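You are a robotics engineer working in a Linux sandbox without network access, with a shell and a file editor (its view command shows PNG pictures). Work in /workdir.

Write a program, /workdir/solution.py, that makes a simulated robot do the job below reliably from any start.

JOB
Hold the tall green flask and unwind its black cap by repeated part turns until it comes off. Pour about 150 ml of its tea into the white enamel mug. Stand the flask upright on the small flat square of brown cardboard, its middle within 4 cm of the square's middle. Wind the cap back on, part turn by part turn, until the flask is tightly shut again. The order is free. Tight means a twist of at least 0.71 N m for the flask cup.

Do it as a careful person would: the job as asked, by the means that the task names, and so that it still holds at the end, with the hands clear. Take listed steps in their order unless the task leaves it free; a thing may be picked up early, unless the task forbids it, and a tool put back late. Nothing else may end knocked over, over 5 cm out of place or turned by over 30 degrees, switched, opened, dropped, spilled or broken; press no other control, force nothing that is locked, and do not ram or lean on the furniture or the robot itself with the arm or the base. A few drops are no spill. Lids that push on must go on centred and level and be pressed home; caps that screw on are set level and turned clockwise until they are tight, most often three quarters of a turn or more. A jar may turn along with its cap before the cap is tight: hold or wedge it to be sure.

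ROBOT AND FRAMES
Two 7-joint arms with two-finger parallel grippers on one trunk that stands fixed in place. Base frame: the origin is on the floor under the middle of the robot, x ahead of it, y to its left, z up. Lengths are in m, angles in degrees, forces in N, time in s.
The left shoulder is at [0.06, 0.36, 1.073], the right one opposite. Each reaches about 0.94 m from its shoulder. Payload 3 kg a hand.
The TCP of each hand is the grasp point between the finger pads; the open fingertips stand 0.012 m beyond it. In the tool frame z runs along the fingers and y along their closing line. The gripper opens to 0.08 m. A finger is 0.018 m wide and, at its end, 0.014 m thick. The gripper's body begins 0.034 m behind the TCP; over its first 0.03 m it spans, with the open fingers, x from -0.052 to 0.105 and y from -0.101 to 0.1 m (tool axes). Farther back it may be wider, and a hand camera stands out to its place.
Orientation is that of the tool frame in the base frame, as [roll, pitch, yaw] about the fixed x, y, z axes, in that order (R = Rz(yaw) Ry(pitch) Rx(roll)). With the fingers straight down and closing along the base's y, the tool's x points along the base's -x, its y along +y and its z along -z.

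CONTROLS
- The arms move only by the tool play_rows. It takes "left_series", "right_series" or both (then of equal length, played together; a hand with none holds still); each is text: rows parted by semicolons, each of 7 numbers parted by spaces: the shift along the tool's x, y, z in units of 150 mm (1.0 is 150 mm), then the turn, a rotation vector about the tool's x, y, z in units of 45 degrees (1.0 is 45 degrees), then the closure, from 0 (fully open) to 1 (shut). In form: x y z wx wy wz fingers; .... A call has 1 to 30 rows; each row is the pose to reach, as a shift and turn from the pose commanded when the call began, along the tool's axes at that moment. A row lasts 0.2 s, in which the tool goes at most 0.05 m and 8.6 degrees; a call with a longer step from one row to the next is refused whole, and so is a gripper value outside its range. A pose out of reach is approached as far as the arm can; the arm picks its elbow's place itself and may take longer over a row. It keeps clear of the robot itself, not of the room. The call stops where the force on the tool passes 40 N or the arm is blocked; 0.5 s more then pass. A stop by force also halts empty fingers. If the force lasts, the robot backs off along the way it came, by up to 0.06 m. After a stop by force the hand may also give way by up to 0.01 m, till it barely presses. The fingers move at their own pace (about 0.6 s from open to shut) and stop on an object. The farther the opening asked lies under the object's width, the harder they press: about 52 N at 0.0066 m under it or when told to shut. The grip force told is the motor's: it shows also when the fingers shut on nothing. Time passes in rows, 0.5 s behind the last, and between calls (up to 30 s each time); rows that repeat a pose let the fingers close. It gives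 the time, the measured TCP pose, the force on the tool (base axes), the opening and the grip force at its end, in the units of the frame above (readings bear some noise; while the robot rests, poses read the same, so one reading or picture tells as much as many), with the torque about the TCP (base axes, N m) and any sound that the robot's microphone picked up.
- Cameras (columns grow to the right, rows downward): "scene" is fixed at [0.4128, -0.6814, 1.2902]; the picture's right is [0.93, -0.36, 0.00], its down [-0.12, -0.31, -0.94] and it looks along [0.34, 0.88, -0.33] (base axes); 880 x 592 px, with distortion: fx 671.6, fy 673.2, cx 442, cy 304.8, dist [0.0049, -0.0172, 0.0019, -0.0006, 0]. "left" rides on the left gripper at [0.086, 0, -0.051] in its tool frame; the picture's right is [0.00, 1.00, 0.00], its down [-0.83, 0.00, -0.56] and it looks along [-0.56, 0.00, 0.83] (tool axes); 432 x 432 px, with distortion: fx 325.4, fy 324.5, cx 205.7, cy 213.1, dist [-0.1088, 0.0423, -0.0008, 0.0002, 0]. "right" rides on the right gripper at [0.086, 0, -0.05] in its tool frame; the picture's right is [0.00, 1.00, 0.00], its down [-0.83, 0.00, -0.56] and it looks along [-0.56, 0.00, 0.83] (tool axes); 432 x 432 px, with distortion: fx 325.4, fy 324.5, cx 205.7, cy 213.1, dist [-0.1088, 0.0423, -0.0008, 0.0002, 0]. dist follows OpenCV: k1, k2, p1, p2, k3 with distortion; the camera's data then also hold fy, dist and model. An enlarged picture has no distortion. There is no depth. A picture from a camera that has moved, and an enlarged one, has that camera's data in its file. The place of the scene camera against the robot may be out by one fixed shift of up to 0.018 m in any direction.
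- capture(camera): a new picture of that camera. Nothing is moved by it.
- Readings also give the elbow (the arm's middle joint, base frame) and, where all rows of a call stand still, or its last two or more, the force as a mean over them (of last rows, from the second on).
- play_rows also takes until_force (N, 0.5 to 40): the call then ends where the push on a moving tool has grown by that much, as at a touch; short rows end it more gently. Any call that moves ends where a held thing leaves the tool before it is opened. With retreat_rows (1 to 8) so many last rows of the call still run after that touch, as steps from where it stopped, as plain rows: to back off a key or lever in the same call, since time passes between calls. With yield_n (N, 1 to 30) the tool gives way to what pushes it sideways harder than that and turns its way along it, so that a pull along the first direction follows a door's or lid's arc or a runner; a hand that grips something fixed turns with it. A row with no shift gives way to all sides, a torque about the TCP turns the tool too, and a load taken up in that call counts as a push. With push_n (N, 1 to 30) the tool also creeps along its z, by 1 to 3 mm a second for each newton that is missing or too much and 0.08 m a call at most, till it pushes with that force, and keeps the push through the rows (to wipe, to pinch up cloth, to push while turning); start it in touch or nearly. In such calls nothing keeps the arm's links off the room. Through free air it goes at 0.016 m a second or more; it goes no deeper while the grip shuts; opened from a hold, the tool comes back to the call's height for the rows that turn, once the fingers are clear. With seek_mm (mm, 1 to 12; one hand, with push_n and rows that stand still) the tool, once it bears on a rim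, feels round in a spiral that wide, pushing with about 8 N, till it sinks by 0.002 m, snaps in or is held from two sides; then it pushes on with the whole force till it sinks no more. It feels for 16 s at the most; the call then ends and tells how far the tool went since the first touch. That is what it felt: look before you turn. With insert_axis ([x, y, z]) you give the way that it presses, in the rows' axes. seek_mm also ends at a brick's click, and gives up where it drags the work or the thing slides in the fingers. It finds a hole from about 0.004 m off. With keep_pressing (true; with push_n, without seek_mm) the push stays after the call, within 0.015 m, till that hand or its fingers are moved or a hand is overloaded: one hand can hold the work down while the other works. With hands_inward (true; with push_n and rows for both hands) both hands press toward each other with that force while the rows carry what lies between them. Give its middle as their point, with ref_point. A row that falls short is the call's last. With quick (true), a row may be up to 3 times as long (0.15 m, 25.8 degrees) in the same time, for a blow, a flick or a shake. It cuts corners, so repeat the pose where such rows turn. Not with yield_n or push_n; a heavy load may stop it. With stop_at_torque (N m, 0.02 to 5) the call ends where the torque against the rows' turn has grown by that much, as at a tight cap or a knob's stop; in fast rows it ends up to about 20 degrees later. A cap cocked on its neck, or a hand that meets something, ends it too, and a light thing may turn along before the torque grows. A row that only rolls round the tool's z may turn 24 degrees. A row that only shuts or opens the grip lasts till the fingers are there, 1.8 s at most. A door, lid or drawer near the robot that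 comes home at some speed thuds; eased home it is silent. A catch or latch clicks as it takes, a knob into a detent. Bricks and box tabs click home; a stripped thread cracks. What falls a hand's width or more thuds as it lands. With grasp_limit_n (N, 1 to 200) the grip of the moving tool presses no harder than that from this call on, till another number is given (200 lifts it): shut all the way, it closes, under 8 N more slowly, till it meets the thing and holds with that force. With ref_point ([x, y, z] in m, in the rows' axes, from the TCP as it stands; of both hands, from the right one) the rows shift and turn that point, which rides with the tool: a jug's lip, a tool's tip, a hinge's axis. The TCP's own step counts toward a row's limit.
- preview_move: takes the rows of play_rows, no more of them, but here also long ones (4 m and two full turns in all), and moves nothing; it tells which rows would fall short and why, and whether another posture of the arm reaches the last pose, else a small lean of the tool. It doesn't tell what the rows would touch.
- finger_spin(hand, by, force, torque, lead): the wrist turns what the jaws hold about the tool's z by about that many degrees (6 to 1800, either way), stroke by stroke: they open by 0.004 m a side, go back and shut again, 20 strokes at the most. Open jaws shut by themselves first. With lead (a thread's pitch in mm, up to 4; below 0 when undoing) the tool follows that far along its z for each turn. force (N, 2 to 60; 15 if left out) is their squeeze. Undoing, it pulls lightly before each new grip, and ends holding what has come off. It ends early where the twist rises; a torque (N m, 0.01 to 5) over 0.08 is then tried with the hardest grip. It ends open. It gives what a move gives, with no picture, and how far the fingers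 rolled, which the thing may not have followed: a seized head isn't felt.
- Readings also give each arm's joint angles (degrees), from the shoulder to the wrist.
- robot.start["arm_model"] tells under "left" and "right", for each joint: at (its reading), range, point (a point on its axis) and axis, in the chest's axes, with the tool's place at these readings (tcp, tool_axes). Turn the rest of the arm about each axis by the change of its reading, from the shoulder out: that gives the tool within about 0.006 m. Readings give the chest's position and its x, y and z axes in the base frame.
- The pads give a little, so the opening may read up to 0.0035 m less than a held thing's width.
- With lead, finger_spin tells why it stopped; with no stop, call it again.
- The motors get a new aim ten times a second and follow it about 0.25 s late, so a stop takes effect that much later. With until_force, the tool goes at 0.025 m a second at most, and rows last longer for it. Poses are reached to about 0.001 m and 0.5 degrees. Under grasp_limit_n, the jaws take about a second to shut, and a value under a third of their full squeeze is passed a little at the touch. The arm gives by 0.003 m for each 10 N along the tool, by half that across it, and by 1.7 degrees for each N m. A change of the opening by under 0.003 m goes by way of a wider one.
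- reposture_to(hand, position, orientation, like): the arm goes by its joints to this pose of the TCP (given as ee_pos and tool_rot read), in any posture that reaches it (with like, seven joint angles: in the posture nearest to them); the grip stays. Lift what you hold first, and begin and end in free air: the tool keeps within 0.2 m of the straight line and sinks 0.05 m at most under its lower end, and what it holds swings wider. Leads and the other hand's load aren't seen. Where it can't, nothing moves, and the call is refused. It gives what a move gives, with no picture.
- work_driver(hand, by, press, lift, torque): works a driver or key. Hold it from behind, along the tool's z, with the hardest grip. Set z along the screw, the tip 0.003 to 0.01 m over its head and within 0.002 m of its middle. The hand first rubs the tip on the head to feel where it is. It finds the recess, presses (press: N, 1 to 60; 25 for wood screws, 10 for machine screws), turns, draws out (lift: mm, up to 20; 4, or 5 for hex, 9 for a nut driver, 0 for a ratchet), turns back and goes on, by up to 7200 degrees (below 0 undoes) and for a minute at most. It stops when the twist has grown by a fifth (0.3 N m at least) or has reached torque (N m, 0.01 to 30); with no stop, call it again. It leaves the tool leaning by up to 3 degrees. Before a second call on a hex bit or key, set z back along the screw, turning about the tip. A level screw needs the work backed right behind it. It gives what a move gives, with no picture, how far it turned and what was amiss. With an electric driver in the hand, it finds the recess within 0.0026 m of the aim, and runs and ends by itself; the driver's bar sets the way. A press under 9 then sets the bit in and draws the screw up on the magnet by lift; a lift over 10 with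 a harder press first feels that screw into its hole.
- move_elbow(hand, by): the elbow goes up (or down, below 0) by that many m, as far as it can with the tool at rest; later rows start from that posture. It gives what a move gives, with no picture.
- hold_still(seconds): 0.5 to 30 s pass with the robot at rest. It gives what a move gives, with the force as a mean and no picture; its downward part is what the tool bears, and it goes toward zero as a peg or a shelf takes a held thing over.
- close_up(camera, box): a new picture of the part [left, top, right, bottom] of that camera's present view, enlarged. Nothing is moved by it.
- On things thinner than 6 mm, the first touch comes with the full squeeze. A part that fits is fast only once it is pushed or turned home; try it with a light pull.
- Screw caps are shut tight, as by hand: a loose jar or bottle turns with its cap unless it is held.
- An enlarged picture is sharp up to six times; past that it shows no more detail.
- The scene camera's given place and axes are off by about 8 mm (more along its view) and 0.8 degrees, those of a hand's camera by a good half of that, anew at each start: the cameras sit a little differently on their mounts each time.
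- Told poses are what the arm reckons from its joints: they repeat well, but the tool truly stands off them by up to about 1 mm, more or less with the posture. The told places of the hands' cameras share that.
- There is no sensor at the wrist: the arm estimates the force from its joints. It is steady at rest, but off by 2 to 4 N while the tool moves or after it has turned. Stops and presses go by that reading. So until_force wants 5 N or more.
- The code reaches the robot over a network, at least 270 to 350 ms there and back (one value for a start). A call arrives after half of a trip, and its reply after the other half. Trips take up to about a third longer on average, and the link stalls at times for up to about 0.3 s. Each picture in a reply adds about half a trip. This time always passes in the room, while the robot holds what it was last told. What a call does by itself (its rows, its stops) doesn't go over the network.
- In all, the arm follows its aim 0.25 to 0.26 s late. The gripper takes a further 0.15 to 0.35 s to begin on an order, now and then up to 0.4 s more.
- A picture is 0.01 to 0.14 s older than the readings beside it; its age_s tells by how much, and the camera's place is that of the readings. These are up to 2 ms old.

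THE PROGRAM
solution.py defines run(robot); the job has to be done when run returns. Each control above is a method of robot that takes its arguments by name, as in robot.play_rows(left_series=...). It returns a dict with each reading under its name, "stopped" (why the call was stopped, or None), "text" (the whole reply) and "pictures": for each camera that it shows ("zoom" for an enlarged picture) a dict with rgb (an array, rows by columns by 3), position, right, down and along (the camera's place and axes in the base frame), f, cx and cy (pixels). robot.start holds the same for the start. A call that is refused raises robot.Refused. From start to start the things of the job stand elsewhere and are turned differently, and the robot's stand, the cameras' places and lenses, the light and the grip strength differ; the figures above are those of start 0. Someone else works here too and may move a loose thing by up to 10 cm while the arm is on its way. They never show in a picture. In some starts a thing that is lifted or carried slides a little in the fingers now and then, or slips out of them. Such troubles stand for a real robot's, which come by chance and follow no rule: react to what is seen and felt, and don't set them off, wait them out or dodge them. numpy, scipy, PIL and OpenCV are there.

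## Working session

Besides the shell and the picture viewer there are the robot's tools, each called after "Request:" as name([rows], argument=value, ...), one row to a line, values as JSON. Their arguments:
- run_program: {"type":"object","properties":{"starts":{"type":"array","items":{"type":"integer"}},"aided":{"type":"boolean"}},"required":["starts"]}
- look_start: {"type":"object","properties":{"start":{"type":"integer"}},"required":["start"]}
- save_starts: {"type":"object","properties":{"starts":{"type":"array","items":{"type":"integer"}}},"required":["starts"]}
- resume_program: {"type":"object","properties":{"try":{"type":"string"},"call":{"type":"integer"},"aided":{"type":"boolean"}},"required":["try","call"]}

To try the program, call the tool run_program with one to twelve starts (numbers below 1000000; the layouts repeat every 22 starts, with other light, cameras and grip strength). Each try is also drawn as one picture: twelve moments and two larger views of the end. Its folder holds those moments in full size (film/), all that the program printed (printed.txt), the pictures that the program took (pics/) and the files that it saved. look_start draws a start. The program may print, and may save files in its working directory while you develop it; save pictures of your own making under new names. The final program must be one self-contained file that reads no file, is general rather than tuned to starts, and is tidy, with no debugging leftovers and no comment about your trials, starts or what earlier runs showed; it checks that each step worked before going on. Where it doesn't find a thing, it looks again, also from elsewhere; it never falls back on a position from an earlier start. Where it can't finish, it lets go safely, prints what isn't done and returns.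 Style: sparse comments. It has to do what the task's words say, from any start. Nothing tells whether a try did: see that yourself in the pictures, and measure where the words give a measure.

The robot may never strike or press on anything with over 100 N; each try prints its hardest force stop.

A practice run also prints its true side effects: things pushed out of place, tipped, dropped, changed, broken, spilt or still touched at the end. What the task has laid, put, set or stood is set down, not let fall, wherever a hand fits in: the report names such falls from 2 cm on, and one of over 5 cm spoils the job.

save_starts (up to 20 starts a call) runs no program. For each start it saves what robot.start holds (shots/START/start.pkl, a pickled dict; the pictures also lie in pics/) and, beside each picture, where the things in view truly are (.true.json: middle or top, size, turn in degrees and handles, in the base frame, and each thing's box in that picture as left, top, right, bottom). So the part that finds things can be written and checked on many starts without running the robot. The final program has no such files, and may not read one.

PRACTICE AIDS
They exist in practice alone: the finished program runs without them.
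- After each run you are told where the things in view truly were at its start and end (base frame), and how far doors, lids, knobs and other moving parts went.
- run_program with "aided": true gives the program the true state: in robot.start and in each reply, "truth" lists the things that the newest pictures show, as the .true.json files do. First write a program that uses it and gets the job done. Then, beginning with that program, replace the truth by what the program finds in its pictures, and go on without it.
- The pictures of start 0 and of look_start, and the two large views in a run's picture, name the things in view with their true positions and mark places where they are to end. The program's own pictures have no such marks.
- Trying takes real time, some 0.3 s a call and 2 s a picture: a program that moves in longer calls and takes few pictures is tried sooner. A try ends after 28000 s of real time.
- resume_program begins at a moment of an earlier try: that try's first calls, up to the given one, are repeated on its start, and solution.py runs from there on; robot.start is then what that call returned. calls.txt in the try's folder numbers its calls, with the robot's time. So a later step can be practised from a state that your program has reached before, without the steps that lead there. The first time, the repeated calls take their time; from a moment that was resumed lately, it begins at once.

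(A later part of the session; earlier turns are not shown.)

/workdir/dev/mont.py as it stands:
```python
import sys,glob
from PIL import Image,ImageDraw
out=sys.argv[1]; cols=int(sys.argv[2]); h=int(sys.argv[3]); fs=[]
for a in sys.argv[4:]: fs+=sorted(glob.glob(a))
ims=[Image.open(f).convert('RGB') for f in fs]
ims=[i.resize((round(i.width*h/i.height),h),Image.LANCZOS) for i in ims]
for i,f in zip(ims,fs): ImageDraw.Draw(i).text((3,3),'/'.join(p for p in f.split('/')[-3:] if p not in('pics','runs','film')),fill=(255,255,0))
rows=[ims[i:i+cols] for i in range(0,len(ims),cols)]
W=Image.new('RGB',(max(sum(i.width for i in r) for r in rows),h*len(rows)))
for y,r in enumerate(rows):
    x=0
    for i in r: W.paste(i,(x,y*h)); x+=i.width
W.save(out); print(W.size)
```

```bash
cd /workdir; ls; ls dev; cat dev/mk.sh; cat dev/vision.py
```

```text
__pycache__
dev
pics
runs
shots
solution.py
start0
summ.py
arms.py
base.py
cal.pkl
devlog.py
e1.py
e2.py
e3.py
e4.py
e5.py
e6.py
expl.py
job.py
kin.py
ld.py
mk.sh
mont.py
pr.sh
t2.py
t3.py
t4.py
t5.py
t6.py
t7.py
t_det.py
t_feat.py
t_fing.py
v0.py
vision.py
x1.py
cd /workdir/dev; cat vision.py arms.py job.py devlog.py $@ > ../solution.py; python3 -m py_compile ../solution.py
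"""Uncap the flask, pour a measure of tea, cap it again and stand it on the cardboard.

The right hand holds the flask from the side. The left hand works the cap from above,
and its camera watches the level in the mug.
"""
import cv2
import numpy as np
from scipy import ndimage
from scipy.optimize import least_squares
from scipy.spatial.transform import Rotation

BENCH_Z = 0.800
BODY_RADIUS = 0.038
NECK_RADIUS, FLASK_HEIGHT = 0.027, 0.253
CAP_RADIUS, CAP_HEIGHT, CAP_TOP = 0.037, 0.066, 0.265
RIM_RADIUS, RIM_TUBE, RIM_HEIGHT = 0.043, 0.0014, 0.079
MUG_BORE, MUG_DEPTH = 0.0395, 0.0755
CARD_SIZE, CARD_THICKNESS = (0.100, 0.075), 0.004

CELL = 0.002
UP = np.array([0.0, 0.0, 1.0])


def norm(v):
    return np.linalg.norm(v, axis=-1)


def unit(v):
    return v / norm(v)[..., None]


def level(degrees):
    """The horizontal unit vector of a bearing."""
    a = np.radians(degrees)
    return np.stack([np.cos(a), np.sin(a), 0 * a], axis=-1)


def bearing(v):
    return np.degrees(np.arctan2(v[1], v[0]))


def apart(a, b):
    return norm(np.asarray(a)[..., :2] - np.asarray(b)[..., :2])


def turn(axis, degrees):
    return Rotation.from_rotvec(np.asarray(axis, float) * degrees, degrees=True).as_matrix()


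# ---------------------------------------------------------------- pictures

class View:
    """A picture and its camera, corrected by `mount` (shift, then turn, in camera axes)."""

    def __init__(self, picture, mount=np.zeros(6)):
        axes = np.array([picture["right"], picture["down"], picture["along"]], float)
        self.eye = np.array(picture["position"], float) + mount[:3] @ axes
        self.axes = turn(mount[3:], 1).T @ axes
        self.focal = np.array([picture["f"], picture.get("fy") or picture["f"]])
        self.centre = np.array([picture["cx"], picture["cy"]])
        self.dist = np.zeros(5) if picture.get("dist") is None else picture["dist"]
        self.size = np.array(picture["rgb"].shape[1::-1])
        self.rgb = cv2.GaussianBlur(picture["rgb"].astype(np.float32), (0, 0), 0.7)
        self.log = np.log(self.rgb + 8)
        self.light = self.log.mean(axis=2)
        self.navy = 0.5 * self.log[..., 2] - 1.5 * self.log[..., 0]
        self.green = self.log[..., 1] - np.maximum(self.log[..., 0], self.log[..., 2])

    def project(self, points):
        local = (np.asarray(points) - self.eye) @ self.axes.T
        depth = np.maximum(local[..., 2], 1e-3)
        x, y = (np.clip(local[..., i] / depth, -1.5, 1.5) for i in (0, 1))
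        k1, k2, p1, p2, k3 = self.dist
        r2 = x * x + y * y
        gain = 1 + r2 * (k1 + r2 * (k2 + r2 * k3))
        bent = np.stack([x * gain + 2 * p1 * x * y + p2 * (r2 + 2 * x * x),
                         y * gain + 2 * p2 * x * y + p1 * (r2 + 2 * y * y)], axis=-1)
        return bent * self.focal + self.centre

    def shows(self, pixels):
        return ((pixels >= 1) & (pixels <= self.size - 2)).all(axis=-1)


def sample(image, pixels):
    if image.ndim == 3:
        return np.stack([sample(image[..., c], pixels) for c in range(3)], axis=-1)
    where = np.moveaxis(pixels[..., ::-1], -1, 0)
    return ndimage.map_coordinates(image, where, order=1, mode="nearest")


def grid(middle, half, z, cell=CELL):
    steps = np.arange(-round(half / cell), round(half / cell) + 1) * cell
    x, y = np.meshgrid(middle[0] + steps, middle[1] + steps, indexing="ij")
    return np.stack([x, y, np.full_like(x, z)], axis=-1)


def peak(points, score):
    at = np.unravel_index(score.argmax(), score.shape)
    return points[at].copy(), score[at]


def mean_under(image, mask):
    kernel = (mask / mask.sum()).astype(np.float32)
    return cv2.filter2D(image.astype(np.float32), -1, kernel, borderType=cv2.BORDER_CONSTANT)


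def fit_outline(view, image, outline, start, spread, reaches, least_drop):
    """Fit outline(values) -> (points, outward directions) to where the image falls off.

    Returns the values and the share of the visible outline that lies on such an edge.
    """
    values = start = np.array(start, float)
    spread = np.broadcast_to(spread, start.shape).astype(float)
    for reach in reaches:
        points, outward = outline(values)
        pixels = view.project(points)
        normals = unit(view.project(points + 1e-4 * outward) - pixels + 1e-12)
        steps = np.arange(-reach - 2, reach + 2.1, 0.25)
        profile = sample(image, pixels[:, None] + steps[:, None] * normals[:, None])
        drop = profile[:, :-16] - profile[:, 16:]
        best = (drop + profile[:, 4:-12] - profile[:, 12:-4]).argmax(axis=1)
        edges = pixels + steps[8 + best, None] * normals
        visible = view.shows(pixels)
        good = visible & view.shows(edges) & (drop[np.arange(len(best)), best] > least_drop)
        if good.sum() < 8:
            return values, 0.0

        def misses(v):
            return ((view.project(outline(v)[0]) - edges) * normals).sum(axis=1)[good]

        values = least_squares(lambda v: np.r_[misses(v), (v - start) / spread], values,
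                               loss="cauchy", f_scale=max(0.8, reach / 5), x_scale=spread,
                               max_nfev=25).x
    return values, (np.abs(misses(values)) < 2).sum() / max(visible.sum(), len(visible) / 2)


def calibrate_mount(picture, tcp, axes):
    """How a hand camera sits on its mount, from the outline of the open finger pads."""
    view = View(picture)
    points, outward = [], []
    for s in (-1, 1):
        corners = np.array([[8.75, 41.5 * s, 9.9], [8.75, 49.8 * s, 9.9], [8.75, 49.8 * s, -4.55],
                            [-10.4, 49.65 * s, -4.55], [-10.4, 41 * s, -4.55]]) / 1000
        for a, b, n in zip(corners, corners[1:], ([0, 0, 1], [0, s, 0.8], [-0.8, s, 0], [-1, 0, 0])):
            points += list(np.linspace(a, b, 10)[2:-2])
            outward += [n] * 6
    local = (np.array(points) @ axes.T + tcp - view.eye) @ view.axes.T
    outward = unit(np.array(outward, float)) @ axes.T

    def outline(mount):
        return view.eye + (local - mount[:3]) @ turn(mount[3:], 1) @ view.axes, outward

    steps = np.arange(-0.012, 0.0121, 0.001)
    shifts = np.stack(np.meshgrid(steps, steps, 1.5 * steps), axis=-1).reshape(-1, 3)
    shifted = view.eye + (local[::2] - shifts[:, None]) @ view.axes
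    outside, inside = (sample(view.light, view.project(shifted + d * outward[::2]))
                       for d in (0.001, -0.001))
    shift, _ = peak(shifts, np.clip(outside - inside, -0.4, 0.4).mean(axis=1))
    return fit_outline(view, -view.light, outline, np.r_[shift, 0, 0, 0],
                       [0.02, 0.02, 0.02, 0.25, 0.25, 1.0], (4, 2), 0.15)


def silhouette(view, foot, axis, heights, radii):
    """Both side lines of a round thing as the camera sees them: points, outward directions."""
    toward = view.eye - foot
    toward = toward - (toward @ axis)[..., None] * axis
    distance = norm(toward)[..., None, None]
    toward = unit(toward)[..., None, :]
    heights, radii = (np.tile(v, 2)[:, None] for v in np.broadcast_arrays(heights, radii))
    side = np.repeat([1, -1], len(heights) // 2)[:, None]
    cos = np.minimum(radii / distance, 0.99)
    outward = cos * toward + side * np.sqrt(1 - cos ** 2) * np.cross(axis, toward)
    return foot[..., None, :] + heights * axis + radii * outward, outward


def spot_flask(views, middle, half, cell):
    """The foot of the upright flask to about a cell, or None."""
    feet = grid(middle, half, BENCH_Z, cell)
    heights = np.linspace(0.03, 0.18, 6)
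    total = 0
    for view in views:
        green = np.clip((view.green - 0.1) / 0.15, 0, 1)
        points, outward = silhouette(view, feet, UP, heights, BODY_RADIUS)
        inside, outside = (view.project(points + d * outward) for d in (-0.012, 0.012))
        cap = view.project(feet + (CAP_TOP + 0.03) * UP)
        score = view.shows(inside) * (1.3 * sample(green, inside) - 0.3 - sample(green, outside))
        total = total + score.mean(axis=-1) - 0.5 * view.shows(cap) * sample(green, cap)
    foot, score = peak(feet, ndimage.gaussian_filter(total, 0.005 / cell))
    return foot if score > 0.45 else None


def fit_flask(view, foot):
    """The foot and the axis of the standing flask from its two side lines, or None."""
    def place(v):
        axis = unit(np.r_[v[2:], 1])
        return np.r_[v[:2] - 0.13 * axis[:2], foot[2]], axis

    def outline(v):
        return silhouette(view, *place(v), np.linspace(0.04, 0.18, 24), BODY_RADIUS)

    reach = round(0.014 * view.focal[0] / norm(foot + 0.12 * UP - view.eye))
    values, share = fit_outline(view, view.green, outline, [*foot[:2], 0, 0], 0.03, (reach, 8, 3), 0.08)
    DEBUG['flask'] = np.degrees(values[2:]).round(1), share
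    if norm(values[2:]) < 0.035:
        values, share = fit_outline(view, view.green, outline, [*values[:2], 0, 0],
                                    [0.03, 0.03, 1e-5, 1e-5], (5, 3), 0.08)
    return place(values) if share > 0.6 else None


def fit_held_cap(view, tcp, axes):
    """The middle of the held cap's opening and the cap's axes, in the tool frame, or None."""
    heights, ways = np.linspace(0.007, 0.055, 20), level(np.arange(-50, 51, 5))

    def outline(v):
        frame = axes @ turn([0, 1, 0], v[3])
        opening = tcp + frame @ v[:3]
        points, outward = silhouette(view, opening, -frame[:, 2], heights, CAP_RADIUS - 0.04 * heights)
        arc = ways @ frame.T
        return np.vstack([points, opening + CAP_RADIUS * arc]), np.vstack([outward, arc])

    def contrast(v):
        points, outward = outline(np.array(v))
        outside, inside = (sample(image, view.project(points + d * outward)) for d in (0.003, -0.003))
        return np.clip(inside - outside, -0.5, 0.5).mean()

    image = -view.log[..., 1]
    start = max(((x, 0, z, tilt) for x in np.arange(-0.009, 0.01, 0.003)
                 for z in np.arange(0.034, 0.07, 0.005) for tilt in range(-24, 25, 6)), key=contrast)
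    values, share = fit_outline(view, image, outline, start, [0.01, 0.003, 0.02, 10], (14, 6, 3), 0.2)
    DEBUG['cap'] = (values * [1e3, 1e3, 1e3, 1]).round(1), share
    frame = turn([0, 1, 0], values[3])
    return (frame @ values[:3], frame) if share > 0.4 else None


def spot_mug(views, middle, half):
    """The middle of the mug's rim, a thin dark ring with white inside, or None."""
    margin = 26
    points = grid(middle, half + margin * CELL, BENCH_Z + RIM_HEIGHT)
    inner = np.s_[margin:-margin, margin:-margin]

    def around(image, radius):
        shifts = [np.c_[np.eye(2), -radius / CELL * way[1::-1]] for way in level(np.arange(0, 360, 15))]
        return np.array([cv2.warpAffine(np.float32(image), s, image.shape)[inner] for s in shifts])

    found = []
    for view in views:
        pixels = view.project(points)
        navy, log = sample(view.navy, pixels), sample(view.log, pixels)
        white = view.shows(pixels) & (np.ptp(log, axis=-1) < 0.55)
        blue = mean_under(log[..., 2] - log[..., 0] > 0.35, norm(grid((0, 0), 0.05, 0)) < 0.05)
        beside = np.maximum(around(navy, RIM_RADIUS - 0.004), around(navy, RIM_RADIUS + 0.004))
        ridge = np.clip((around(navy, RIM_RADIUS) - beside) / 0.06, 0, 1)
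        score = (ridge * around(white, RIM_RADIUS - 0.01)).mean(axis=0)
        found.append(peak(points[inner], score * np.clip(1.7 - 6 * blue[inner], 0, 1)))
    rim, score = max(found, key=lambda f: f[1])
    DEBUG['mug'] = [round(float(f[1]), 2) for f in found]
    return rim if score > 0.5 else None


def fit_rim(view, rim, height_spread=1e-4):
    """The middle of the mug's rim, refined, or None. Its height follows only from its size."""
    ways = level(np.arange(0, 360, 6.0))

    def outline(middle):
        points = middle + RIM_RADIUS * ways
        across = unit(np.cross(np.cross(UP, ways), points - view.eye))
        return np.vstack([points + RIM_TUBE * across, points - RIM_TUBE * across]), np.vstack([across, -across])

    reach = max(3, round(0.003 * view.focal[0] / norm(rim - view.eye)))
    middle, share = fit_outline(view, view.navy, outline, rim, [0.01, 0.01, height_spread], (reach, 3), 0.15)
    DEBUG['rim'] = share
    return middle if share > 0.3 else None


def tea_volume(view, rim):
    """Millilitres in the mug, from where the tea meets its far wall; None if that is hidden."""
    depths = np.arange(0.008, MUG_DEPTH + 0.009, 0.0005)
    ways = level(bearing(rim - view.eye) + np.arange(-75, 76, 3))
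    wall = rim + MUG_BORE * ways - depths[:, None, None] * UP
    sight = view.eye - wall
    through = apart(wall + sight * depths[:, None, None] / sight[..., 2:], rim) < MUG_BORE - 0.001
    log = sample(view.log, view.project(wall))
    clear = through & (log[..., 1] - log[..., 0] < 0.12)
    dark, red = log[..., 0] - 2 * log[..., 2], log[..., 0] - log[..., 2]
    if clear[:20].sum() < 100:
        return None
    tea = clear & (red - np.median(red[:20][clear[:20]]) > 0.2)
    above, below, deeper = np.s_[:-14], np.s_[4:-10], np.s_[14:]
    seen = clear[above] & clear[deeper]
    step = np.clip(dark[below] - dark[above], 0, 0.8) * tea[deeper] * seen
    score = ndimage.uniform_filter1d(step.sum(axis=1) / np.maximum(seen.sum(axis=1), 12), 3)
    depth, best = peak(depths[2:-12], score)
    DEBUG['tea'] = (round(float(depth), 4), round(float(best), 2), int(seen[score.argmax()].sum()), np.dstack([dark, red, clear]), log)
    if best < 0.1:
        return 0.0 if tea[-30:].sum() < 0.5 * clear[-30:].sum() else None
    return 1e6 * np.pi * MUG_BORE ** 2 * max(MUG_DEPTH - depth, 0.001)


def bench_maps(views, points):
    """How much each point of the bench top looks like bare wood, and like cardboard."""
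    wood = card = np.zeros(points.shape[:2])
    for view in views:
        pixels = view.project(points)
        log = cv2.GaussianBlur(sample(view.log, pixels), (0, 0), 1.0)
        red, yellow = log[..., 0] - log[..., 1], log[..., 1] - log[..., 2]
        warm = view.shows(pixels) & (red > 0.12) & (yellow > 0.15) & (yellow < 0.7)
        orange = warm & (yellow - red > -0.02)
        if orange.sum() < 500:
            continue
        tint = yellow - red - np.median((yellow - red)[orange])
        full = warm * np.clip(2.5 - abs(red - np.median(red[orange]) - 0.01) / 0.03, 0, 1)
        wood = np.maximum(wood, full * np.clip(3 - abs(tint) / 0.02, 0, 1))
        card = np.maximum(card, full * np.clip(3 - abs(tint + 0.105) / 0.02, 0, 1))
    return wood, card


def spot_card(views, middle, half, least=0.5):
    """The middle of the cardboard, or None. Parts that are hidden count neither way."""
    points = grid(middle, half, BENCH_Z + CARD_THICKNESS)
    wood, card = bench_maps(views, points)
    offsets = grid((0, 0), 0.08, 0)
    found = []
    for angle in range(0, 180, 10):
        beyond = (abs(offsets @ turn(UP, angle))[..., :2] - np.array(CARD_SIZE) / 2).max(axis=-1)
        border = (beyond > 0.004) & (beyond < 0.014)
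        found.append(peak(points, mean_under(card - wood, beyond < 0) - mean_under(card, border)))
    middle, score = max(found, key=lambda f: f[1])
    DEBUG['card'] = score
    return middle if score > least else None


DEBUG = {}
```

```bash
cd /workdir; cat dev/arms.py; cat dev/devlog.py; cat dev/pr.sh
```

```text
# ---------------------------------------------------------------- arms

SHOULDERS = {"left": np.array([0.06, 0.36, 1.073]), "right": np.array([0.06, -0.36, 1.073])}
HAND_CAMERA = np.array([0.086, 0.0, -0.051])
SIDE_POSTURE = [3, 10, -3, 130, 115, 65, 25]
MOST_STRETCH = 0.695
FOOT_IN_HAND = np.array([-0.150, 0.0, 0.006])
CAP_GRIP = 0.238
CAP_CLEAR = 0.070
CARRY = 0.016
SWING = 40
LEAD = 0.004
TEA_ML = 150


class Setback(Exception):
    """A step did not work out; it may be begun again."""


def stretch(hand, tcp, axes):
    """Distance from the shoulder to the wrist for this pose."""
    wrist = (tcp - SHOULDERS[hand]) @ axes - [0, 0, 0.207]
    return np.hypot(norm(wrist[:2]) - 0.088, wrist[2])


def side_axes(foot):
    """Axes of the right hand on an upright flask at this place: x up, z toward the flask."""
    reach = foot - SHOULDERS["right"]
    along = level(bearing(reach) + np.interp(norm(reach[:2]), [0.39, 0.52, 0.85, 0.92], [62, 36, 33, 24]))
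    return np.c_[UP, np.cross(along, UP), along]


class Arm:
    def __init__(self, robot, name):
        self.robot, self.name = robot, name
        self.closure = 0
        self.read(robot.start)
        picture = robot.start["pictures"][name]
        mount, share = calibrate_mount(picture, self.tcp, self.axes)
        self.mount = mount if share > 0.6 else np.zeros(6)
        self.first_view, self.first_pose = View(picture, self.mount), (self.tcp, self.axes)

    def read(self, reply):
        self.tcp, angles, self.force, self.torque, self.gap = (
            np.array(reply[f"{self.name}_{key}"], float)
            for key in ("ee_pos", "tool_rot", "wrist_force", "ft_torque", "finger_gap"))
        self.axes = Rotation.from_euler("xyz", angles, degrees=True).as_matrix()
        self.stopped = reply["stopped"]

    @property
    def holding(self):
        return self.closure == 1 and 0.062 < self.gap < 0.078

    def play(self, rows, **options):
        """Rows of shift (m), turn (degrees) and closure, in the tool's axes."""
        scaled = np.array(rows, float) / [0.15, 0.15, 0.15, 45, 45, 45, 1]
        series = ";".join(" ".join(f"{v:.5f}" for v in row) for row in scaled)
        self.read(self.robot.play_rows(**{f"{self.name}_series": series}, **options))
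        self.closure = rows[-1][6]

    def grip(self, closure, **options):
        self.play([[0, 0, 0, 0, 0, 0, closure]], **options)

    def follow(self, poses, step=0.035, **options):
        """Go through the poses in straight lines; tells whether the last one was reached."""
        path = [(self.tcp, self.axes)]
        for tcp, axes in poses:
            start, start_axes = path[-1]
            spin = Rotation.from_matrix(start_axes.T @ axes).as_rotvec(degrees=True)
            count = int(max(norm(tcp - start) / step, norm(spin) / 7.5)) + 1
            path += [(start + t * (tcp - start), start_axes @ turn(spin, t))
                     for t in np.arange(1, count + 1) / count]
        for first in range(1, len(path), 30):
            part = path[first:first + 30]
            self.play([[*(tcp - self.tcp) @ self.axes,
                        *Rotation.from_matrix(self.axes.T @ axes).as_rotvec(degrees=True), self.closure]
                       for tcp, axes in part], **options)
            if self.stopped or not self.is_at(*part[-1]):
                return False
        return True

    def is_at(self, tcp, axes):
        return norm(tcp - self.tcp) < 0.005 and Rotation.from_matrix(self.axes.T @ axes).magnitude() < 0.04

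    def move(self, *poses, **options):
        if not self.follow(poses, **options):
            raise Setback(f"the {self.name} arm stopped short ({self.stopped or 'out of reach'})")

    def reposture(self, tcp, axes, like):
        angles = Rotation.from_matrix(axes).as_euler("xyz", degrees=True)
        self.read(self.robot.reposture_to(hand=self.name, position=tcp.tolist(),
                                          orientation=angles.tolist(), like=like))

    def view(self):
        return View(self.robot.capture(camera=self.name)["pictures"][self.name], self.mount)

    def close_up(self, point, half):
        first, (tcp, axes) = self.first_view, self.first_pose
        point = tcp + axes @ ((point - self.tcp) @ self.axes)
        size = min(half * first.focal[0] / norm(point - first.eye), 200)
        middle = np.clip(first.project(point), size, first.size - size)
        box = [int(v) for v in (*middle - size, *middle + size)]
        return View(self.robot.close_up(camera=self.name, box=box)["pictures"]["zoom"], self.mount)


def rolls(start, end, step, closure, lead=0.0, shift=0.0):
    """Rows that roll about the tool's z, following a thread of this lead."""
    angles = np.linspace(start, end, int(np.ceil(abs(end - start) / step)) + 1)[1:]
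    return [[0, 0, shift + lead * (a - start) / 360, 0, 0, a, closure] for a in angles]




import time as _time, traceback as _tb
np.set_printoptions(precision=4, suppress=True, linewidth=220)
def note(*a):
    print('##', *[round(float(v), 4) if isinstance(v, (float, np.floating)) else v for v in a])
class Logged:
    def __init__(s, robot):
        s.robot, s.start, s.Refused, s.n, s.true, s.now = robot, robot.start, robot.Refused, 0, {}, dict(robot.start)
        s.truth(robot.start)
    def truth(s, r):
        for t in r.get('truth') or []:
            if 'yaw' not in t: continue
            v = (t['centre'], t['yaw'], t.get('tilt'))
            if s.true.get(t['name']) != v:
                s.true[t['name']] = v; extra = ''
                h = {'vacuum flask': 'right', 'flask cup': 'left'}.get(t['name'])
                if h and s.now[h + '_gripper_force'] > 3:
                    R = Rotation.from_euler('xyz', s.now[h + '_tool_rot'], degrees=True).as_matrix()
                    extra = 'inhand %s' % ((np.array(t['centre']) - s.now[h + '_ee_pos']) @ R * 1000).round(1)
                print('      TRUE', t['name'], *v, extra)
    def __getattr__(s, name):
        def call(**kw):
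            s.n += 1
            try: r = getattr(s.robot, name)(**kw)
            except s.Refused as e:
                print(s.n, name, 'REFUSED', e); raise
            s.now.update(r)
            hs = [h for h in ('left', 'right') if h + '_series' in kw or kw.get('hand') == h]
            o = {k: v for k, v in kw.items() if 'series' not in k and k not in ('position', 'orientation', 'like', 'hand')}
            line = '%d %s %s' % (s.n, name[:7], o or '')
            for h in hs:
                line += ' %s t%.1f %s %s F%s T%s gap %.4f %.0f q%s' % (h[0].upper(), r['time'], r[h + '_ee_pos'], r[h + '_tool_rot'], r[h + '_wrist_force'], r[h + '_ft_torque'], r[h + '_finger_gap'], r[h + '_gripper_force'], [round(v) for v in r[h + '_joint angles']])
            if hs == ['left'] and r['right_gripper_force'] > 3: line += ' | R F%s T%s %.4f' % (r['right_wrist_force'], r['right_ft_torque'], r['right_finger_gap'])
            print(line.replace(', ', ','))
            if r['stopped']: print('      STOPPED', r['stopped'])
            if hs:
                x = [l for l in r['text'].split('\n') if l and not l.startswith(('left_', 'right_', 'chest', 'time:', 'truth')) and 'joints allow a turn' not in l]
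                if x: print('      TEXT', ' | '.join(x)[:500])
            s.truth(r)
            return r
        return call
_run = run
def run(robot):
    import warnings; warnings.filterwarnings('ignore')
    try: _run(Logged(robot))
    except Exception: print(_tb.format_exc())
    print(' ' * 3000)
# pr.sh RUN [from] [to] [width]
python3 - "$@" <<'P'
import sys,re
a=sys.argv[1:]+[None]*3;lo=int(a[1] or 0);hi=int(a[2] or 9999);w=int(a[3] or 200);n=0
for l in open('/workdir/runs/%s/printed.txt'%a[0]):
    m=re.match(r'(\d+) ',l)
    if m: n=int(m[1])
    if not l.strip() or 'File' in l or '~~' in l or ' capture ' in l or 'close_u' in l: continue
    if 'TRUE' in l and not re.search('flask|mug|cardb',l): continue
    if 'TEXT stopped in' in l: continue
    l=l.replace('      ',' ').replace('play_ro ','').replace('vacuum ','').replace('; the commanded pose now lies on the row\'s line, as far along as the tool got','').replace('; the commanded pose is now the measured one','')
    if lo<=n<=hi: print(l.rstrip()[:w])
P
```

```bash
cd /workdir; cat dev/job.py
```

```text
# ---------------------------------------------------------------- the job

class Job:
    def __init__(self, robot):
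        self.robot = robot
        self.left, self.right = Arm(robot, "left"), Arm(robot, "right")
        self.flask = self.rim = self.card = self.station = None
        self.poured, self.pour_angle, self.tipped = 0.0, 66.0, 0.0

    # Finding things

    def survey(self):
        views = [self.left.first_view, self.right.first_view]
        scene = View(self.robot.start["pictures"]["scene"])
        others = [(self.right, -0.05, -35), (self.left, -0.08, -35), (self.left, 0.1, 0), (self.right, 0.08, 20)]
        while True:
            self.flask = spot_flask(views[-3:] + [scene], (0.65, -0.15), 0.7, 0.01)
            if self.flask is not None:
                self.rim = spot_mug(views, self.flask, 0.33)
                self.card = spot_card(views, self.flask, 0.4)
                if self.rim is not None and self.card is not None:
                    return
            if not others:
                raise Setback("the flask, the mug or the cardboard is not to be seen")
            arm, shift, angle = others.pop(0)
            arm.follow([(arm.first_pose[0] + [0, shift, 0], turn(UP, angle) @ arm.first_pose[1])])
            views.append(arm.view())

    def refresh(self, view):
        """Take note if this view shows the mug or the cardboard at a new place."""
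        rim, card = spot_mug([view], self.rim, 0.13), spot_card([view], self.card, 0.22, 0.6)
        note('refresh', rim, DEBUG['mug'], card, DEBUG['card'])
        if rim is not None and apart(rim, self.rim) > 0.012:
            self.rim = rim
        if card is not None and apart(card, self.card) > 0.015:
            self.card = card

    def watch(self, target, side):
        """Point the left camera down at the target, past the cap, from about this side."""
        choices = []
        for off in range(-20, 100, 5):
            for steep in (52, 46):
                sight = -np.cos(np.radians(steep)) * level(side + off) - np.sin(np.radians(steep)) * UP
                eye = target + sight * (BENCH_Z + 0.41 - target[2]) / sight[2]
                across = level(side + off - 90)
                axes = np.c_[across, np.cross(sight, across), sight] @ turn([0, 1, 0], 13)
                tcp = eye - axes @ HAND_CAMERA
                excess = max(stretch("left", tcp, axes) - 0.68, 0)
                choices.append((abs(off) + 2 * (52 - steep) + 5000 * excess, tcp, axes))
        self.swing_left(*min(choices, key=lambda c: c[0])[1:])

    def swing_left(self, tcp, axes):
        """Move the left hand in free air, turning the way its wrist has room for."""
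        if self.left.is_at(tcp, axes):
            return
        now, then = ((bearing(a[:, 0]) + 90) % 360 for a in (self.left.axes, axes))
        halfway = (self.left.tcp + tcp) / 2, turn(UP, (then - now) / 2) @ self.left.axes
        self.left.move(*[halfway] * int(abs(then - now) > 150), (tcp, axes), step=0.045)

    # The flask

    def grasp_flask(self):
        """Close in on the flask from the side, looking anew at each stage, and grip it."""
        right = self.right
        axis, stages = UP, [(0.2, 0.16), (0.13, 0.04), (0.06, 0.0)]

        def behind(distance, above=0.0):
            axes = turn(np.cross(UP, axis), 57.3) @ side_axes(self.flask)
            return self.flask + axes @ (np.array([above, 0, -distance]) - FOOT_IN_HAND), axes

        stage = 0 if right.axes[2, 2] < -0.5 else 1
        if stage == 0:
            right.reposture(*behind(*stages[0]), SIDE_POSTURE)
        for _ in range(10):
            view = right.view()
            found = fit_flask(view, self.flask)
            if found is None:
                rough = spot_flask([view], self.flask, 0.14, 0.005)
                found = None if rough is None else fit_flask(view, rough)
            note('flask', stage, found, DEBUG['flask'])
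            self.refresh(view)
            if found is None:
                if stage == 0:
                    raise Setback("the flask is not where it was")
                stage -= 1
            else:
                shift = apart(found[0], self.flask)
                self.flask, axis = found if stage else (found[0] + 0.13 * found[1] * [1, 1, 0], UP)
                if stage == 2 and shift < 0.012:
                    break
                stage = 2 if stage and shift < 0.03 else 1
            tcp, axes = behind(*stages[stage])
            back = max((right.tcp - tcp) @ axes[:, 2], 0) * right.axes[:, 2]
            right.move((right.tcp - back, right.axes), (tcp, axes))
        else:
            raise Setback("the flask does not stay in place")
        right.move(behind(0.05), behind(0.0), step=0.012)
        right.grip(1)
        if not right.holding:
            raise Setback("the fingers missed the flask")
        self.foot_in_hand = (self.flask - right.tcp) @ right.axes * [1, 0, 1]
        self.look_in_hand = right.view().green > 0.15

    def flask_is_firm(self):
        """Whether the flask still fills the same part of the holding hand's picture."""
        if not self.right.holding:
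            return False
        change = ((self.right.view().green > 0.15) != self.look_in_hand)[150:].mean()
        note('firm', change)
        return change < 0.02

    def secure_flask(self):
        if not self.flask_is_firm():
            self.release_flask()
            self.grasp_flask()

    def release_flask(self):
        right = self.right
        if right.holding:
            self.tip(0)
            self.flask = np.r_[self.foot[:2], BENCH_Z]
            self.set_down(self.flask)
        if right.closure:
            right.grip(0)
            right.move((right.tcp - 0.085 * right.axes[:, 2], right.axes), step=0.012)

    @property
    def foot(self):
        return self.right.tcp + self.right.axes @ self.foot_in_hand

    def hand_pose(self, foot, axes):
        return foot - axes @ self.foot_in_hand, axes

    def move_flask(self, *places, **options):
        self.right.move(*[self.hand_pose(*place) for place in places], **options)

    def carry(self, goal):
        """Carry the flask upright, just over the bench and round the mug."""
        start = self.foot
        first = bearing(start - self.rim)
        sweep = (bearing(goal - self.rim) - first + 180) % 360 - 180
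        arc = self.rim + 0.125 * level(first + np.linspace(0, sweep, int(abs(sweep) / 35) + 2)[1:-1])
        feet = [np.r_[point[:2], BENCH_Z + CARRY] for point in (start, *arc, goal)]
        for leg in zip(feet, feet[1:]):
            self.move_flask(*[(foot, side_axes(foot)) for foot in leg], step=0.02)
            if not self.flask_is_firm():
                raise Setback("the flask slid in the fingers")

    def set_down(self, goal):
        right = self.right
        upright = side_axes(goal)
        if right.axes[2, 0] < 0.9995:
            self.move_flask((self.foot + 0.002 * UP, upright))
        for _ in range(3):
            right.follow([self.hand_pose(goal - 0.007 * UP, upright)], step=0.002, until_force=8)
            if not right.stopped or self.foot[2] < goal[2] + 0.005:
                break

    def present_flask(self):
        """Rest the flask on the bench, leaning as far as the left hand needs to reach its top."""
        if apart(self.foot, self.station) > 0.012:
            self.carry(self.station)
        self.set_down(np.r_[self.foot[:2], self.station[2]])
        note('rest', self.station[2] - self.foot[2])
        self.foot_in_hand[0] += np.clip(self.station[2] - self.foot[2], -0.005, 0.005)
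        foot, upright = self.foot, side_axes(self.station)
        hinge = level(bearing(SHOULDERS["left"] - foot) + 90)
        for lean in range(0, 25, 2):
            place = foot + 0.0007 * lean * UP, turn(hinge, lean) @ upright
            if stretch("left", *self.cap_pose(CAP_CLEAR, 0, *place)) < MOST_STRETCH:
                break
        note('lean', lean)
        if lean:
            self.move_flask(place)
        if not self.flask_is_firm():
            raise Setback("the flask slid in the fingers")
        return self.foot, self.right.axes

    # The cap

    @staticmethod
    def cap_pose(above, roll, foot, frame):
        """The left hand on the flask's axis, its camera turned away from the right hand."""
        axes = np.c_[frame[:, 2], frame[:, 1], -frame[:, 0]] @ turn(UP, roll)
        return foot + (CAP_GRIP + above) * frame[:, 0], axes

    def regrip_rows(self, tcp, axes):
        """Rows that let go of the cap, roll back to this pose and grip again."""
        left = self.left
        roll = Rotation.from_matrix(left.axes.T @ axes).as_rotvec(degrees=True)[2]
        sink = (tcp - left.tcp) @ left.axes[:, 2]
        return [[0, 0, 0, 0, 0, 0, 0], *rolls(0, roll, 21, 0, shift=sink), [0, 0, sink, 0, 0, roll, 1]]

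    def uncap(self):
        left = self.left
        self.secure_flask()
        own, card = (apart(spot, SHOULDERS["left"]) for spot in (self.flask, self.card))
        clear = apart(self.flask, self.card) > 0.1
        self.station = self.flask if clear and card > max(own, 0.78) else self.card
        place = self.present_flask()
        self.swing_left(*self.cap_pose(CAP_CLEAR, SWING, *place))
        left.move(self.cap_pose(0.045, SWING, *place))
        left.move(self.cap_pose(0, SWING, *place), until_force=10)
        left.grip(1, grasp_limit_n=200)
        if not left.holding:
            raise Setback("the fingers missed the cap")
        left.play(rolls(0, -12, 3, 1) + rolls(-12, -2 * SWING, 18, 1, LEAD))
        for _ in range(12):
            seat = left.tcp, left.axes
            left.play([[0, 0, -0.005, 0, 0, 0, 1]] * 2)
            note('pull', (seat[0] - left.tcp) @ left.axes[:, 2])
            if (seat[0] - left.tcp) @ left.axes[:, 2] > 0.0033:
                break
            left.play([[0, 0, 0.005, 0, 0, 0, 1], [0, 0, 0.005, 0, 0, 0, 0]]
                      + rolls(0, 2 * SWING, 20, 0, shift=0.005) + [[0, 0, 0.005, 0, 0, 2 * SWING, 1]]
                      + rolls(2 * SWING, 0, 20, 1, LEAD, shift=0.005))
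        else:
            raise Setback("the cap does not come off")
        self.seat = (seat[0] - place[0]) @ place[1], place[1].T @ seat[1]
        self.cap_in_hand = fit_held_cap(left.view(), left.tcp, left.axes)
        note('cap', DEBUG['cap'])
        left.move((seat[0] + (CAP_CLEAR - 0.004) * place[1][:, 0], seat[1]), until_force=15)
        if not left.holding:
            raise Setback("the cap slipped out")

    def held_cap_pose(self, tcp, axes):
        """The hand's pose that puts the cap where this one would, had it not slid in the fingers."""
        left = self.left
        if not left.holding:
            raise Setback("the cap slipped out")
        now = fit_held_cap(left.view(), left.tcp, left.axes)
        note('cap', DEBUG['cap'])
        if now is None or self.cap_in_hand is None or norm(now[0] - self.cap_in_hand[0]) < 0.002:
            return tcp, axes
        turned = axes @ self.cap_in_hand[1] @ now[1].T
        return tcp + axes @ self.cap_in_hand[0] - turned @ now[0], turned

    def recap(self):
        left = self.left
        self.secure_flask()
        foot, frame = self.present_flask()
        seat, axes, axis = foot + frame @ self.seat[0], frame @ self.seat[1], frame[:, 0]
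        lift = (CAP_CLEAR - 0.004) * axis
        for _ in range(2):
            home, turned = self.held_cap_pose(seat, axes)
            left.move((home + lift, turned))
        left.follow([(home - 0.003 * axis, turned)], step=0.004, until_force=8)
        note('seated', (left.tcp - home) @ axis)
        if (left.tcp - home) @ axis > 0.006:
            left.play([[0, 0, 0, 0, 0, 0, 1]] * 5, push_n=6, seek_mm=5)
            left.follow([(left.tcp - ((left.tcp - home) @ axis + 0.003) * axis, turned)], step=0.004, until_force=8)
            if (left.tcp - home) @ axis > 0.006:
                left.move((home + lift, turned))
                raise Setback("the cap does not go over the neck")
        left.grip(0)
        left.move((seat, axes))
        left.grip(1)
        for _ in range(10):
            left.play(rolls(0, 2 * SWING, 14, 1), push_n=5, stop_at_torque=0.4, grasp_limit_n=18)
            if left.stopped:
                break
            left.play(self.regrip_rows(seat, axes), grasp_limit_n=200)
        else:
            raise Setback("the cap's thread does not take")
        left.play(self.regrip_rows(seat - 0.003 * axis, axes)[:-1], grasp_limit_n=200)
        left.play([[0, 0, 0, 0, 0, 3, 0]] * 4)
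        slack = left.torque @ axis
        left.grip(1)
        for _ in range(30):
            left.play([[0, 0, 0, 0, 0, 1.5, 1]] * 3)
            twist = left.torque @ axis - slack
            note('twist', twist, slack)
            if twist > 1.2:
                break
        left.grip(0)
        left.move((seat + lift, left.axes))
        if twist < 1.0:
            raise Setback("the cap is not tight")

    # Pouring

    def pour_place(self, angle):
        """The flask tipped by this angle: as low as it clears the mug and the bench."""
        pivot = self.rim
        for _ in range(4):
            upright = side_axes(pivot)
            pivot = self.rim * [1, 1, 0] - 0.115 * upright[:, 1]
        frame = upright @ turn(UP, angle)
        underside = [(x, BODY_RADIUS, 0) for x in np.linspace(0, 0.197, 20)]
        underside += [(x, NECK_RADIUS, 0) for x in np.linspace(0.2, FLASK_HEIGHT, 7)]
        hand = [(x, y, z) for x in (-0.022, 0, 0.022) for y, z in ((0.066, 0), (0.07, -0.034), (0.103, -0.034))]
        foot = pivot - 0.15 * frame[:, 0]
        hull = foot + np.vstack([underside, hand - self.foot_in_hand]) @ frame.T
        floor = BENCH_Z + np.interp(apart(hull, self.rim), [0.052, 0.075], [RIM_HEIGHT + 0.016, CARRY])
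        return foot + (floor - hull[:, 2]).max() * UP, frame

    def tip(self, angle):
        if angle or self.tipped:
            angles = np.linspace(self.tipped, angle, int(abs(angle - self.tipped) / 7) + 2)[1:]
            self.tipped = angle
            self.move_flask(*map(self.pour_place, angles))

    def find_mug(self):
        for _ in range(4):
            self.watch(self.rim - 0.02 * UP, bearing(self.pour_place(0)[1][:, 2]) + 25)
            view = self.left.close_up(self.rim, 0.08)
            rim = spot_mug([view], self.rim, 0.03)
            rim = None if rim is None else fit_rim(view, rim, 0.002)
            note('mug', rim, DEBUG['mug'])
            if rim is not None:
                self.rim = rim
                return
            rim = spot_mug([self.left.view()], self.rim, 0.15)
            if rim is not None:
                self.rim = rim
        raise Setback("the mug is not to be seen")

    def gauge(self):
        view = self.left.close_up(self.rim - 0.01 * UP, 0.065)
        rim = fit_rim(view, self.rim)
        if rim is None or apart(rim, self.rim) > 0.004:
            raise Setback("the mug is not where it was")
        volume = tea_volume(view, rim)
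        note('tea', self.tipped, volume, DEBUG['tea'][:3], DEBUG['rim'])
        if volume is None:
            raise Setback("the tea's level is not to be seen")
        gain, self.poured = max(volume - self.poured, 0), volume
        return gain

    def pour(self):
        self.secure_flask()
        self.find_mug()
        self.carry(self.pour_place(0)[0])
        self.gauge()
        try:
            self.tip(self.pour_angle)
            if not self.flask_is_firm():
                raise Setback("the flask slid in the fingers")
            gain = self.gauge()
            while self.tipped < 100 and self.poured + 1.1 * gain < TEA_ML - 2:
                wanted = np.clip(0.4 * (TEA_ML - self.poured), 8, 30)
                self.pour_angle = self.tipped
                self.tip(self.tipped + np.clip((wanted - 0.7 * gain) / 15, -1, 2))
                gain = self.gauge()
        finally:
            self.tip(0)
        self.gauge()
        print(f"The mug holds about {self.poured:.0f} ml.")
        if self.poured < TEA_ML - 12:
            raise Setback("too little tea is in the mug")

    # Putting the flask away

    def stand(self):
        right = self.right
        self.watch(self.card, bearing(side_axes(self.card)[:, 2]) + 40)
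        self.refresh(self.left.view())
        self.secure_flask()
        if apart(self.foot, self.card) > 0.012:
            self.carry(self.card)
        self.release_flask()
        right.move((right.tcp - 0.06 * right.axes[:, 2] + 0.04 * UP, right.axes))
        views = [right.view(), self.left.view()]
        note('end', fit_flask(views[0], self.card), spot_card(views, self.card, 0.2, 0.1), DEBUG['card'])


def run(robot):
    job = Job(robot)
    for step in (job.survey, job.uncap, job.pour, job.recap, job.stand):
        note('STEP', step.__name__, job.flask, job.rim, job.card)
        for _ in range(4):
            try:
                step()
                break
            except Setback as setback:
                print('SETBACK', setback)
                if job.left.closure and not job.left.holding:
                    job.left.grip(0); job.left.view(); robot.capture(camera='scene')
                    return
        else:
            return
```

```bash
cd /workdir; cat dev/t7.py; cat dev/ld.py; ls runs; ls runs/012* | head -50
```

```text
from vision import *
from ld import *
import time
CAL=pickle.load(open('cal.pkl','rb'))
for s,n,tcp,rot,tr in[(17,'039',[0.6428,-0.1099,1.1173],[177.3,3.0,95.9],[2.4,0.5,12.5]),(17,'087',[0.749,0.0996,1.1563],[141.2,-10.3,1.5],0),(17,'094',[0.6404,-0.0967,1.1373],[175.8,4.4,96.6],0),(11,'039',[0.4187,-0.3356,1.1206],[176.0,11.7,97.5],[0.5,0,13.6]),(11,'022',[0.4249,-0.3486,1.0511],[168.3,-1.9,17.8],[2.1,0,13.3])]:
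    v=View(pic(f'012_start{s}/{n}_left'),CAL[s]['left']);R=Rotation.from_euler('xyz',rot,degrees=True).as_matrix();tcp=np.array(tcp)
    t=time.time();r=fit_held_cap(v,tcp,R);print(r[0]*1000,DEBUG['cap'],tr,time.time()-t)
for s,F in((11,[0.557,-0.5,0.8]),(17,[0.661,-0.12,0.8])):
    for n in('002','005','007'):
        v=View(pic(f'012_start{s}/{n}_right'),CAL[s]['right']);r=fit_flask(v,np.array(F)+[0.008,-0.005,0]);print(s,n,(r[0]-F)*1000,r[1],DEBUG['flask'],(spot_flask([v],F,0.14,0.005)-F)*1000)
m=lambda n:View(pic('012_start17/%s_right'%n)).green>0.15
print([(m('038')!=m(n))[150:].mean() for n in('046','092')])
bad=0
for s in range(40):
    st,t=load(s);V=[View(st['pictures'][h],CAL[s][h]) for h in CAL[s]]+[View(st['pictures']['scene'])]
    f=spot_flask(V,(0.65,-0.15),0.7,0.01);print(None if f is None else round(1000*apart(f,t['vacuum flask']['centre'])),end=' ')
import pickle,json,numpy as np
from scipy.spatial.transform import Rotation
np.set_printoptions(precision=2,suppress=True,linewidth=200)
def load(s):
    st=pickle.load(open(f'/workdir/shots/{s}/start.pkl','rb'));t={}
    for c in ['scene','left','right']:
        for th in json.load(open(f'/workdir/shots/{s}/pics/000_{c}.true.json'))['things']: t[th['name']]=th
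    return st,t
def tool(st,h): return np.array(st[h+'_ee_pos']),Rotation.from_euler('xyz',st[h+'_tool_rot'],degrees=True).as_matrix()
from PIL import Image
def pic(path):
    path='/workdir/runs/'+path.replace('/','/pics/')
    d=json.load(open(path+'.json'));d['rgb']=np.array(Image.open(path+'.png').convert('RGB'));return d
003_start1
004_start1
005_start1
006_start1
007_start1
008_start1
009_start1
010_start1
011_start0
011_start11
011_start17
012_start0
012_start11
012_start17
013_start0
014_start0
runs/012_start0:
calls.txt
film
film.png
pics
printed.txt
solution.py

runs/012_start11:
calls.txt
film
film.png
pics
printed.txt
solution.py

runs/012_start17:
calls.txt
film
film.png
pics
printed.txt
solution.py
```

```bash
cd /workdir; rm -f pics/a.png; python3 dev/mont.py pics/a.png 3 432 runs/012_start17/pics/039_left.png runs/012_start17/pics/087_left.png runs/012_start17/pics/094_left.png runs/012_start11/pics/039_left.png runs/012_start11/pics/022_left.png start0/pics/000_left.png
```

```text
(1296, 864)
```

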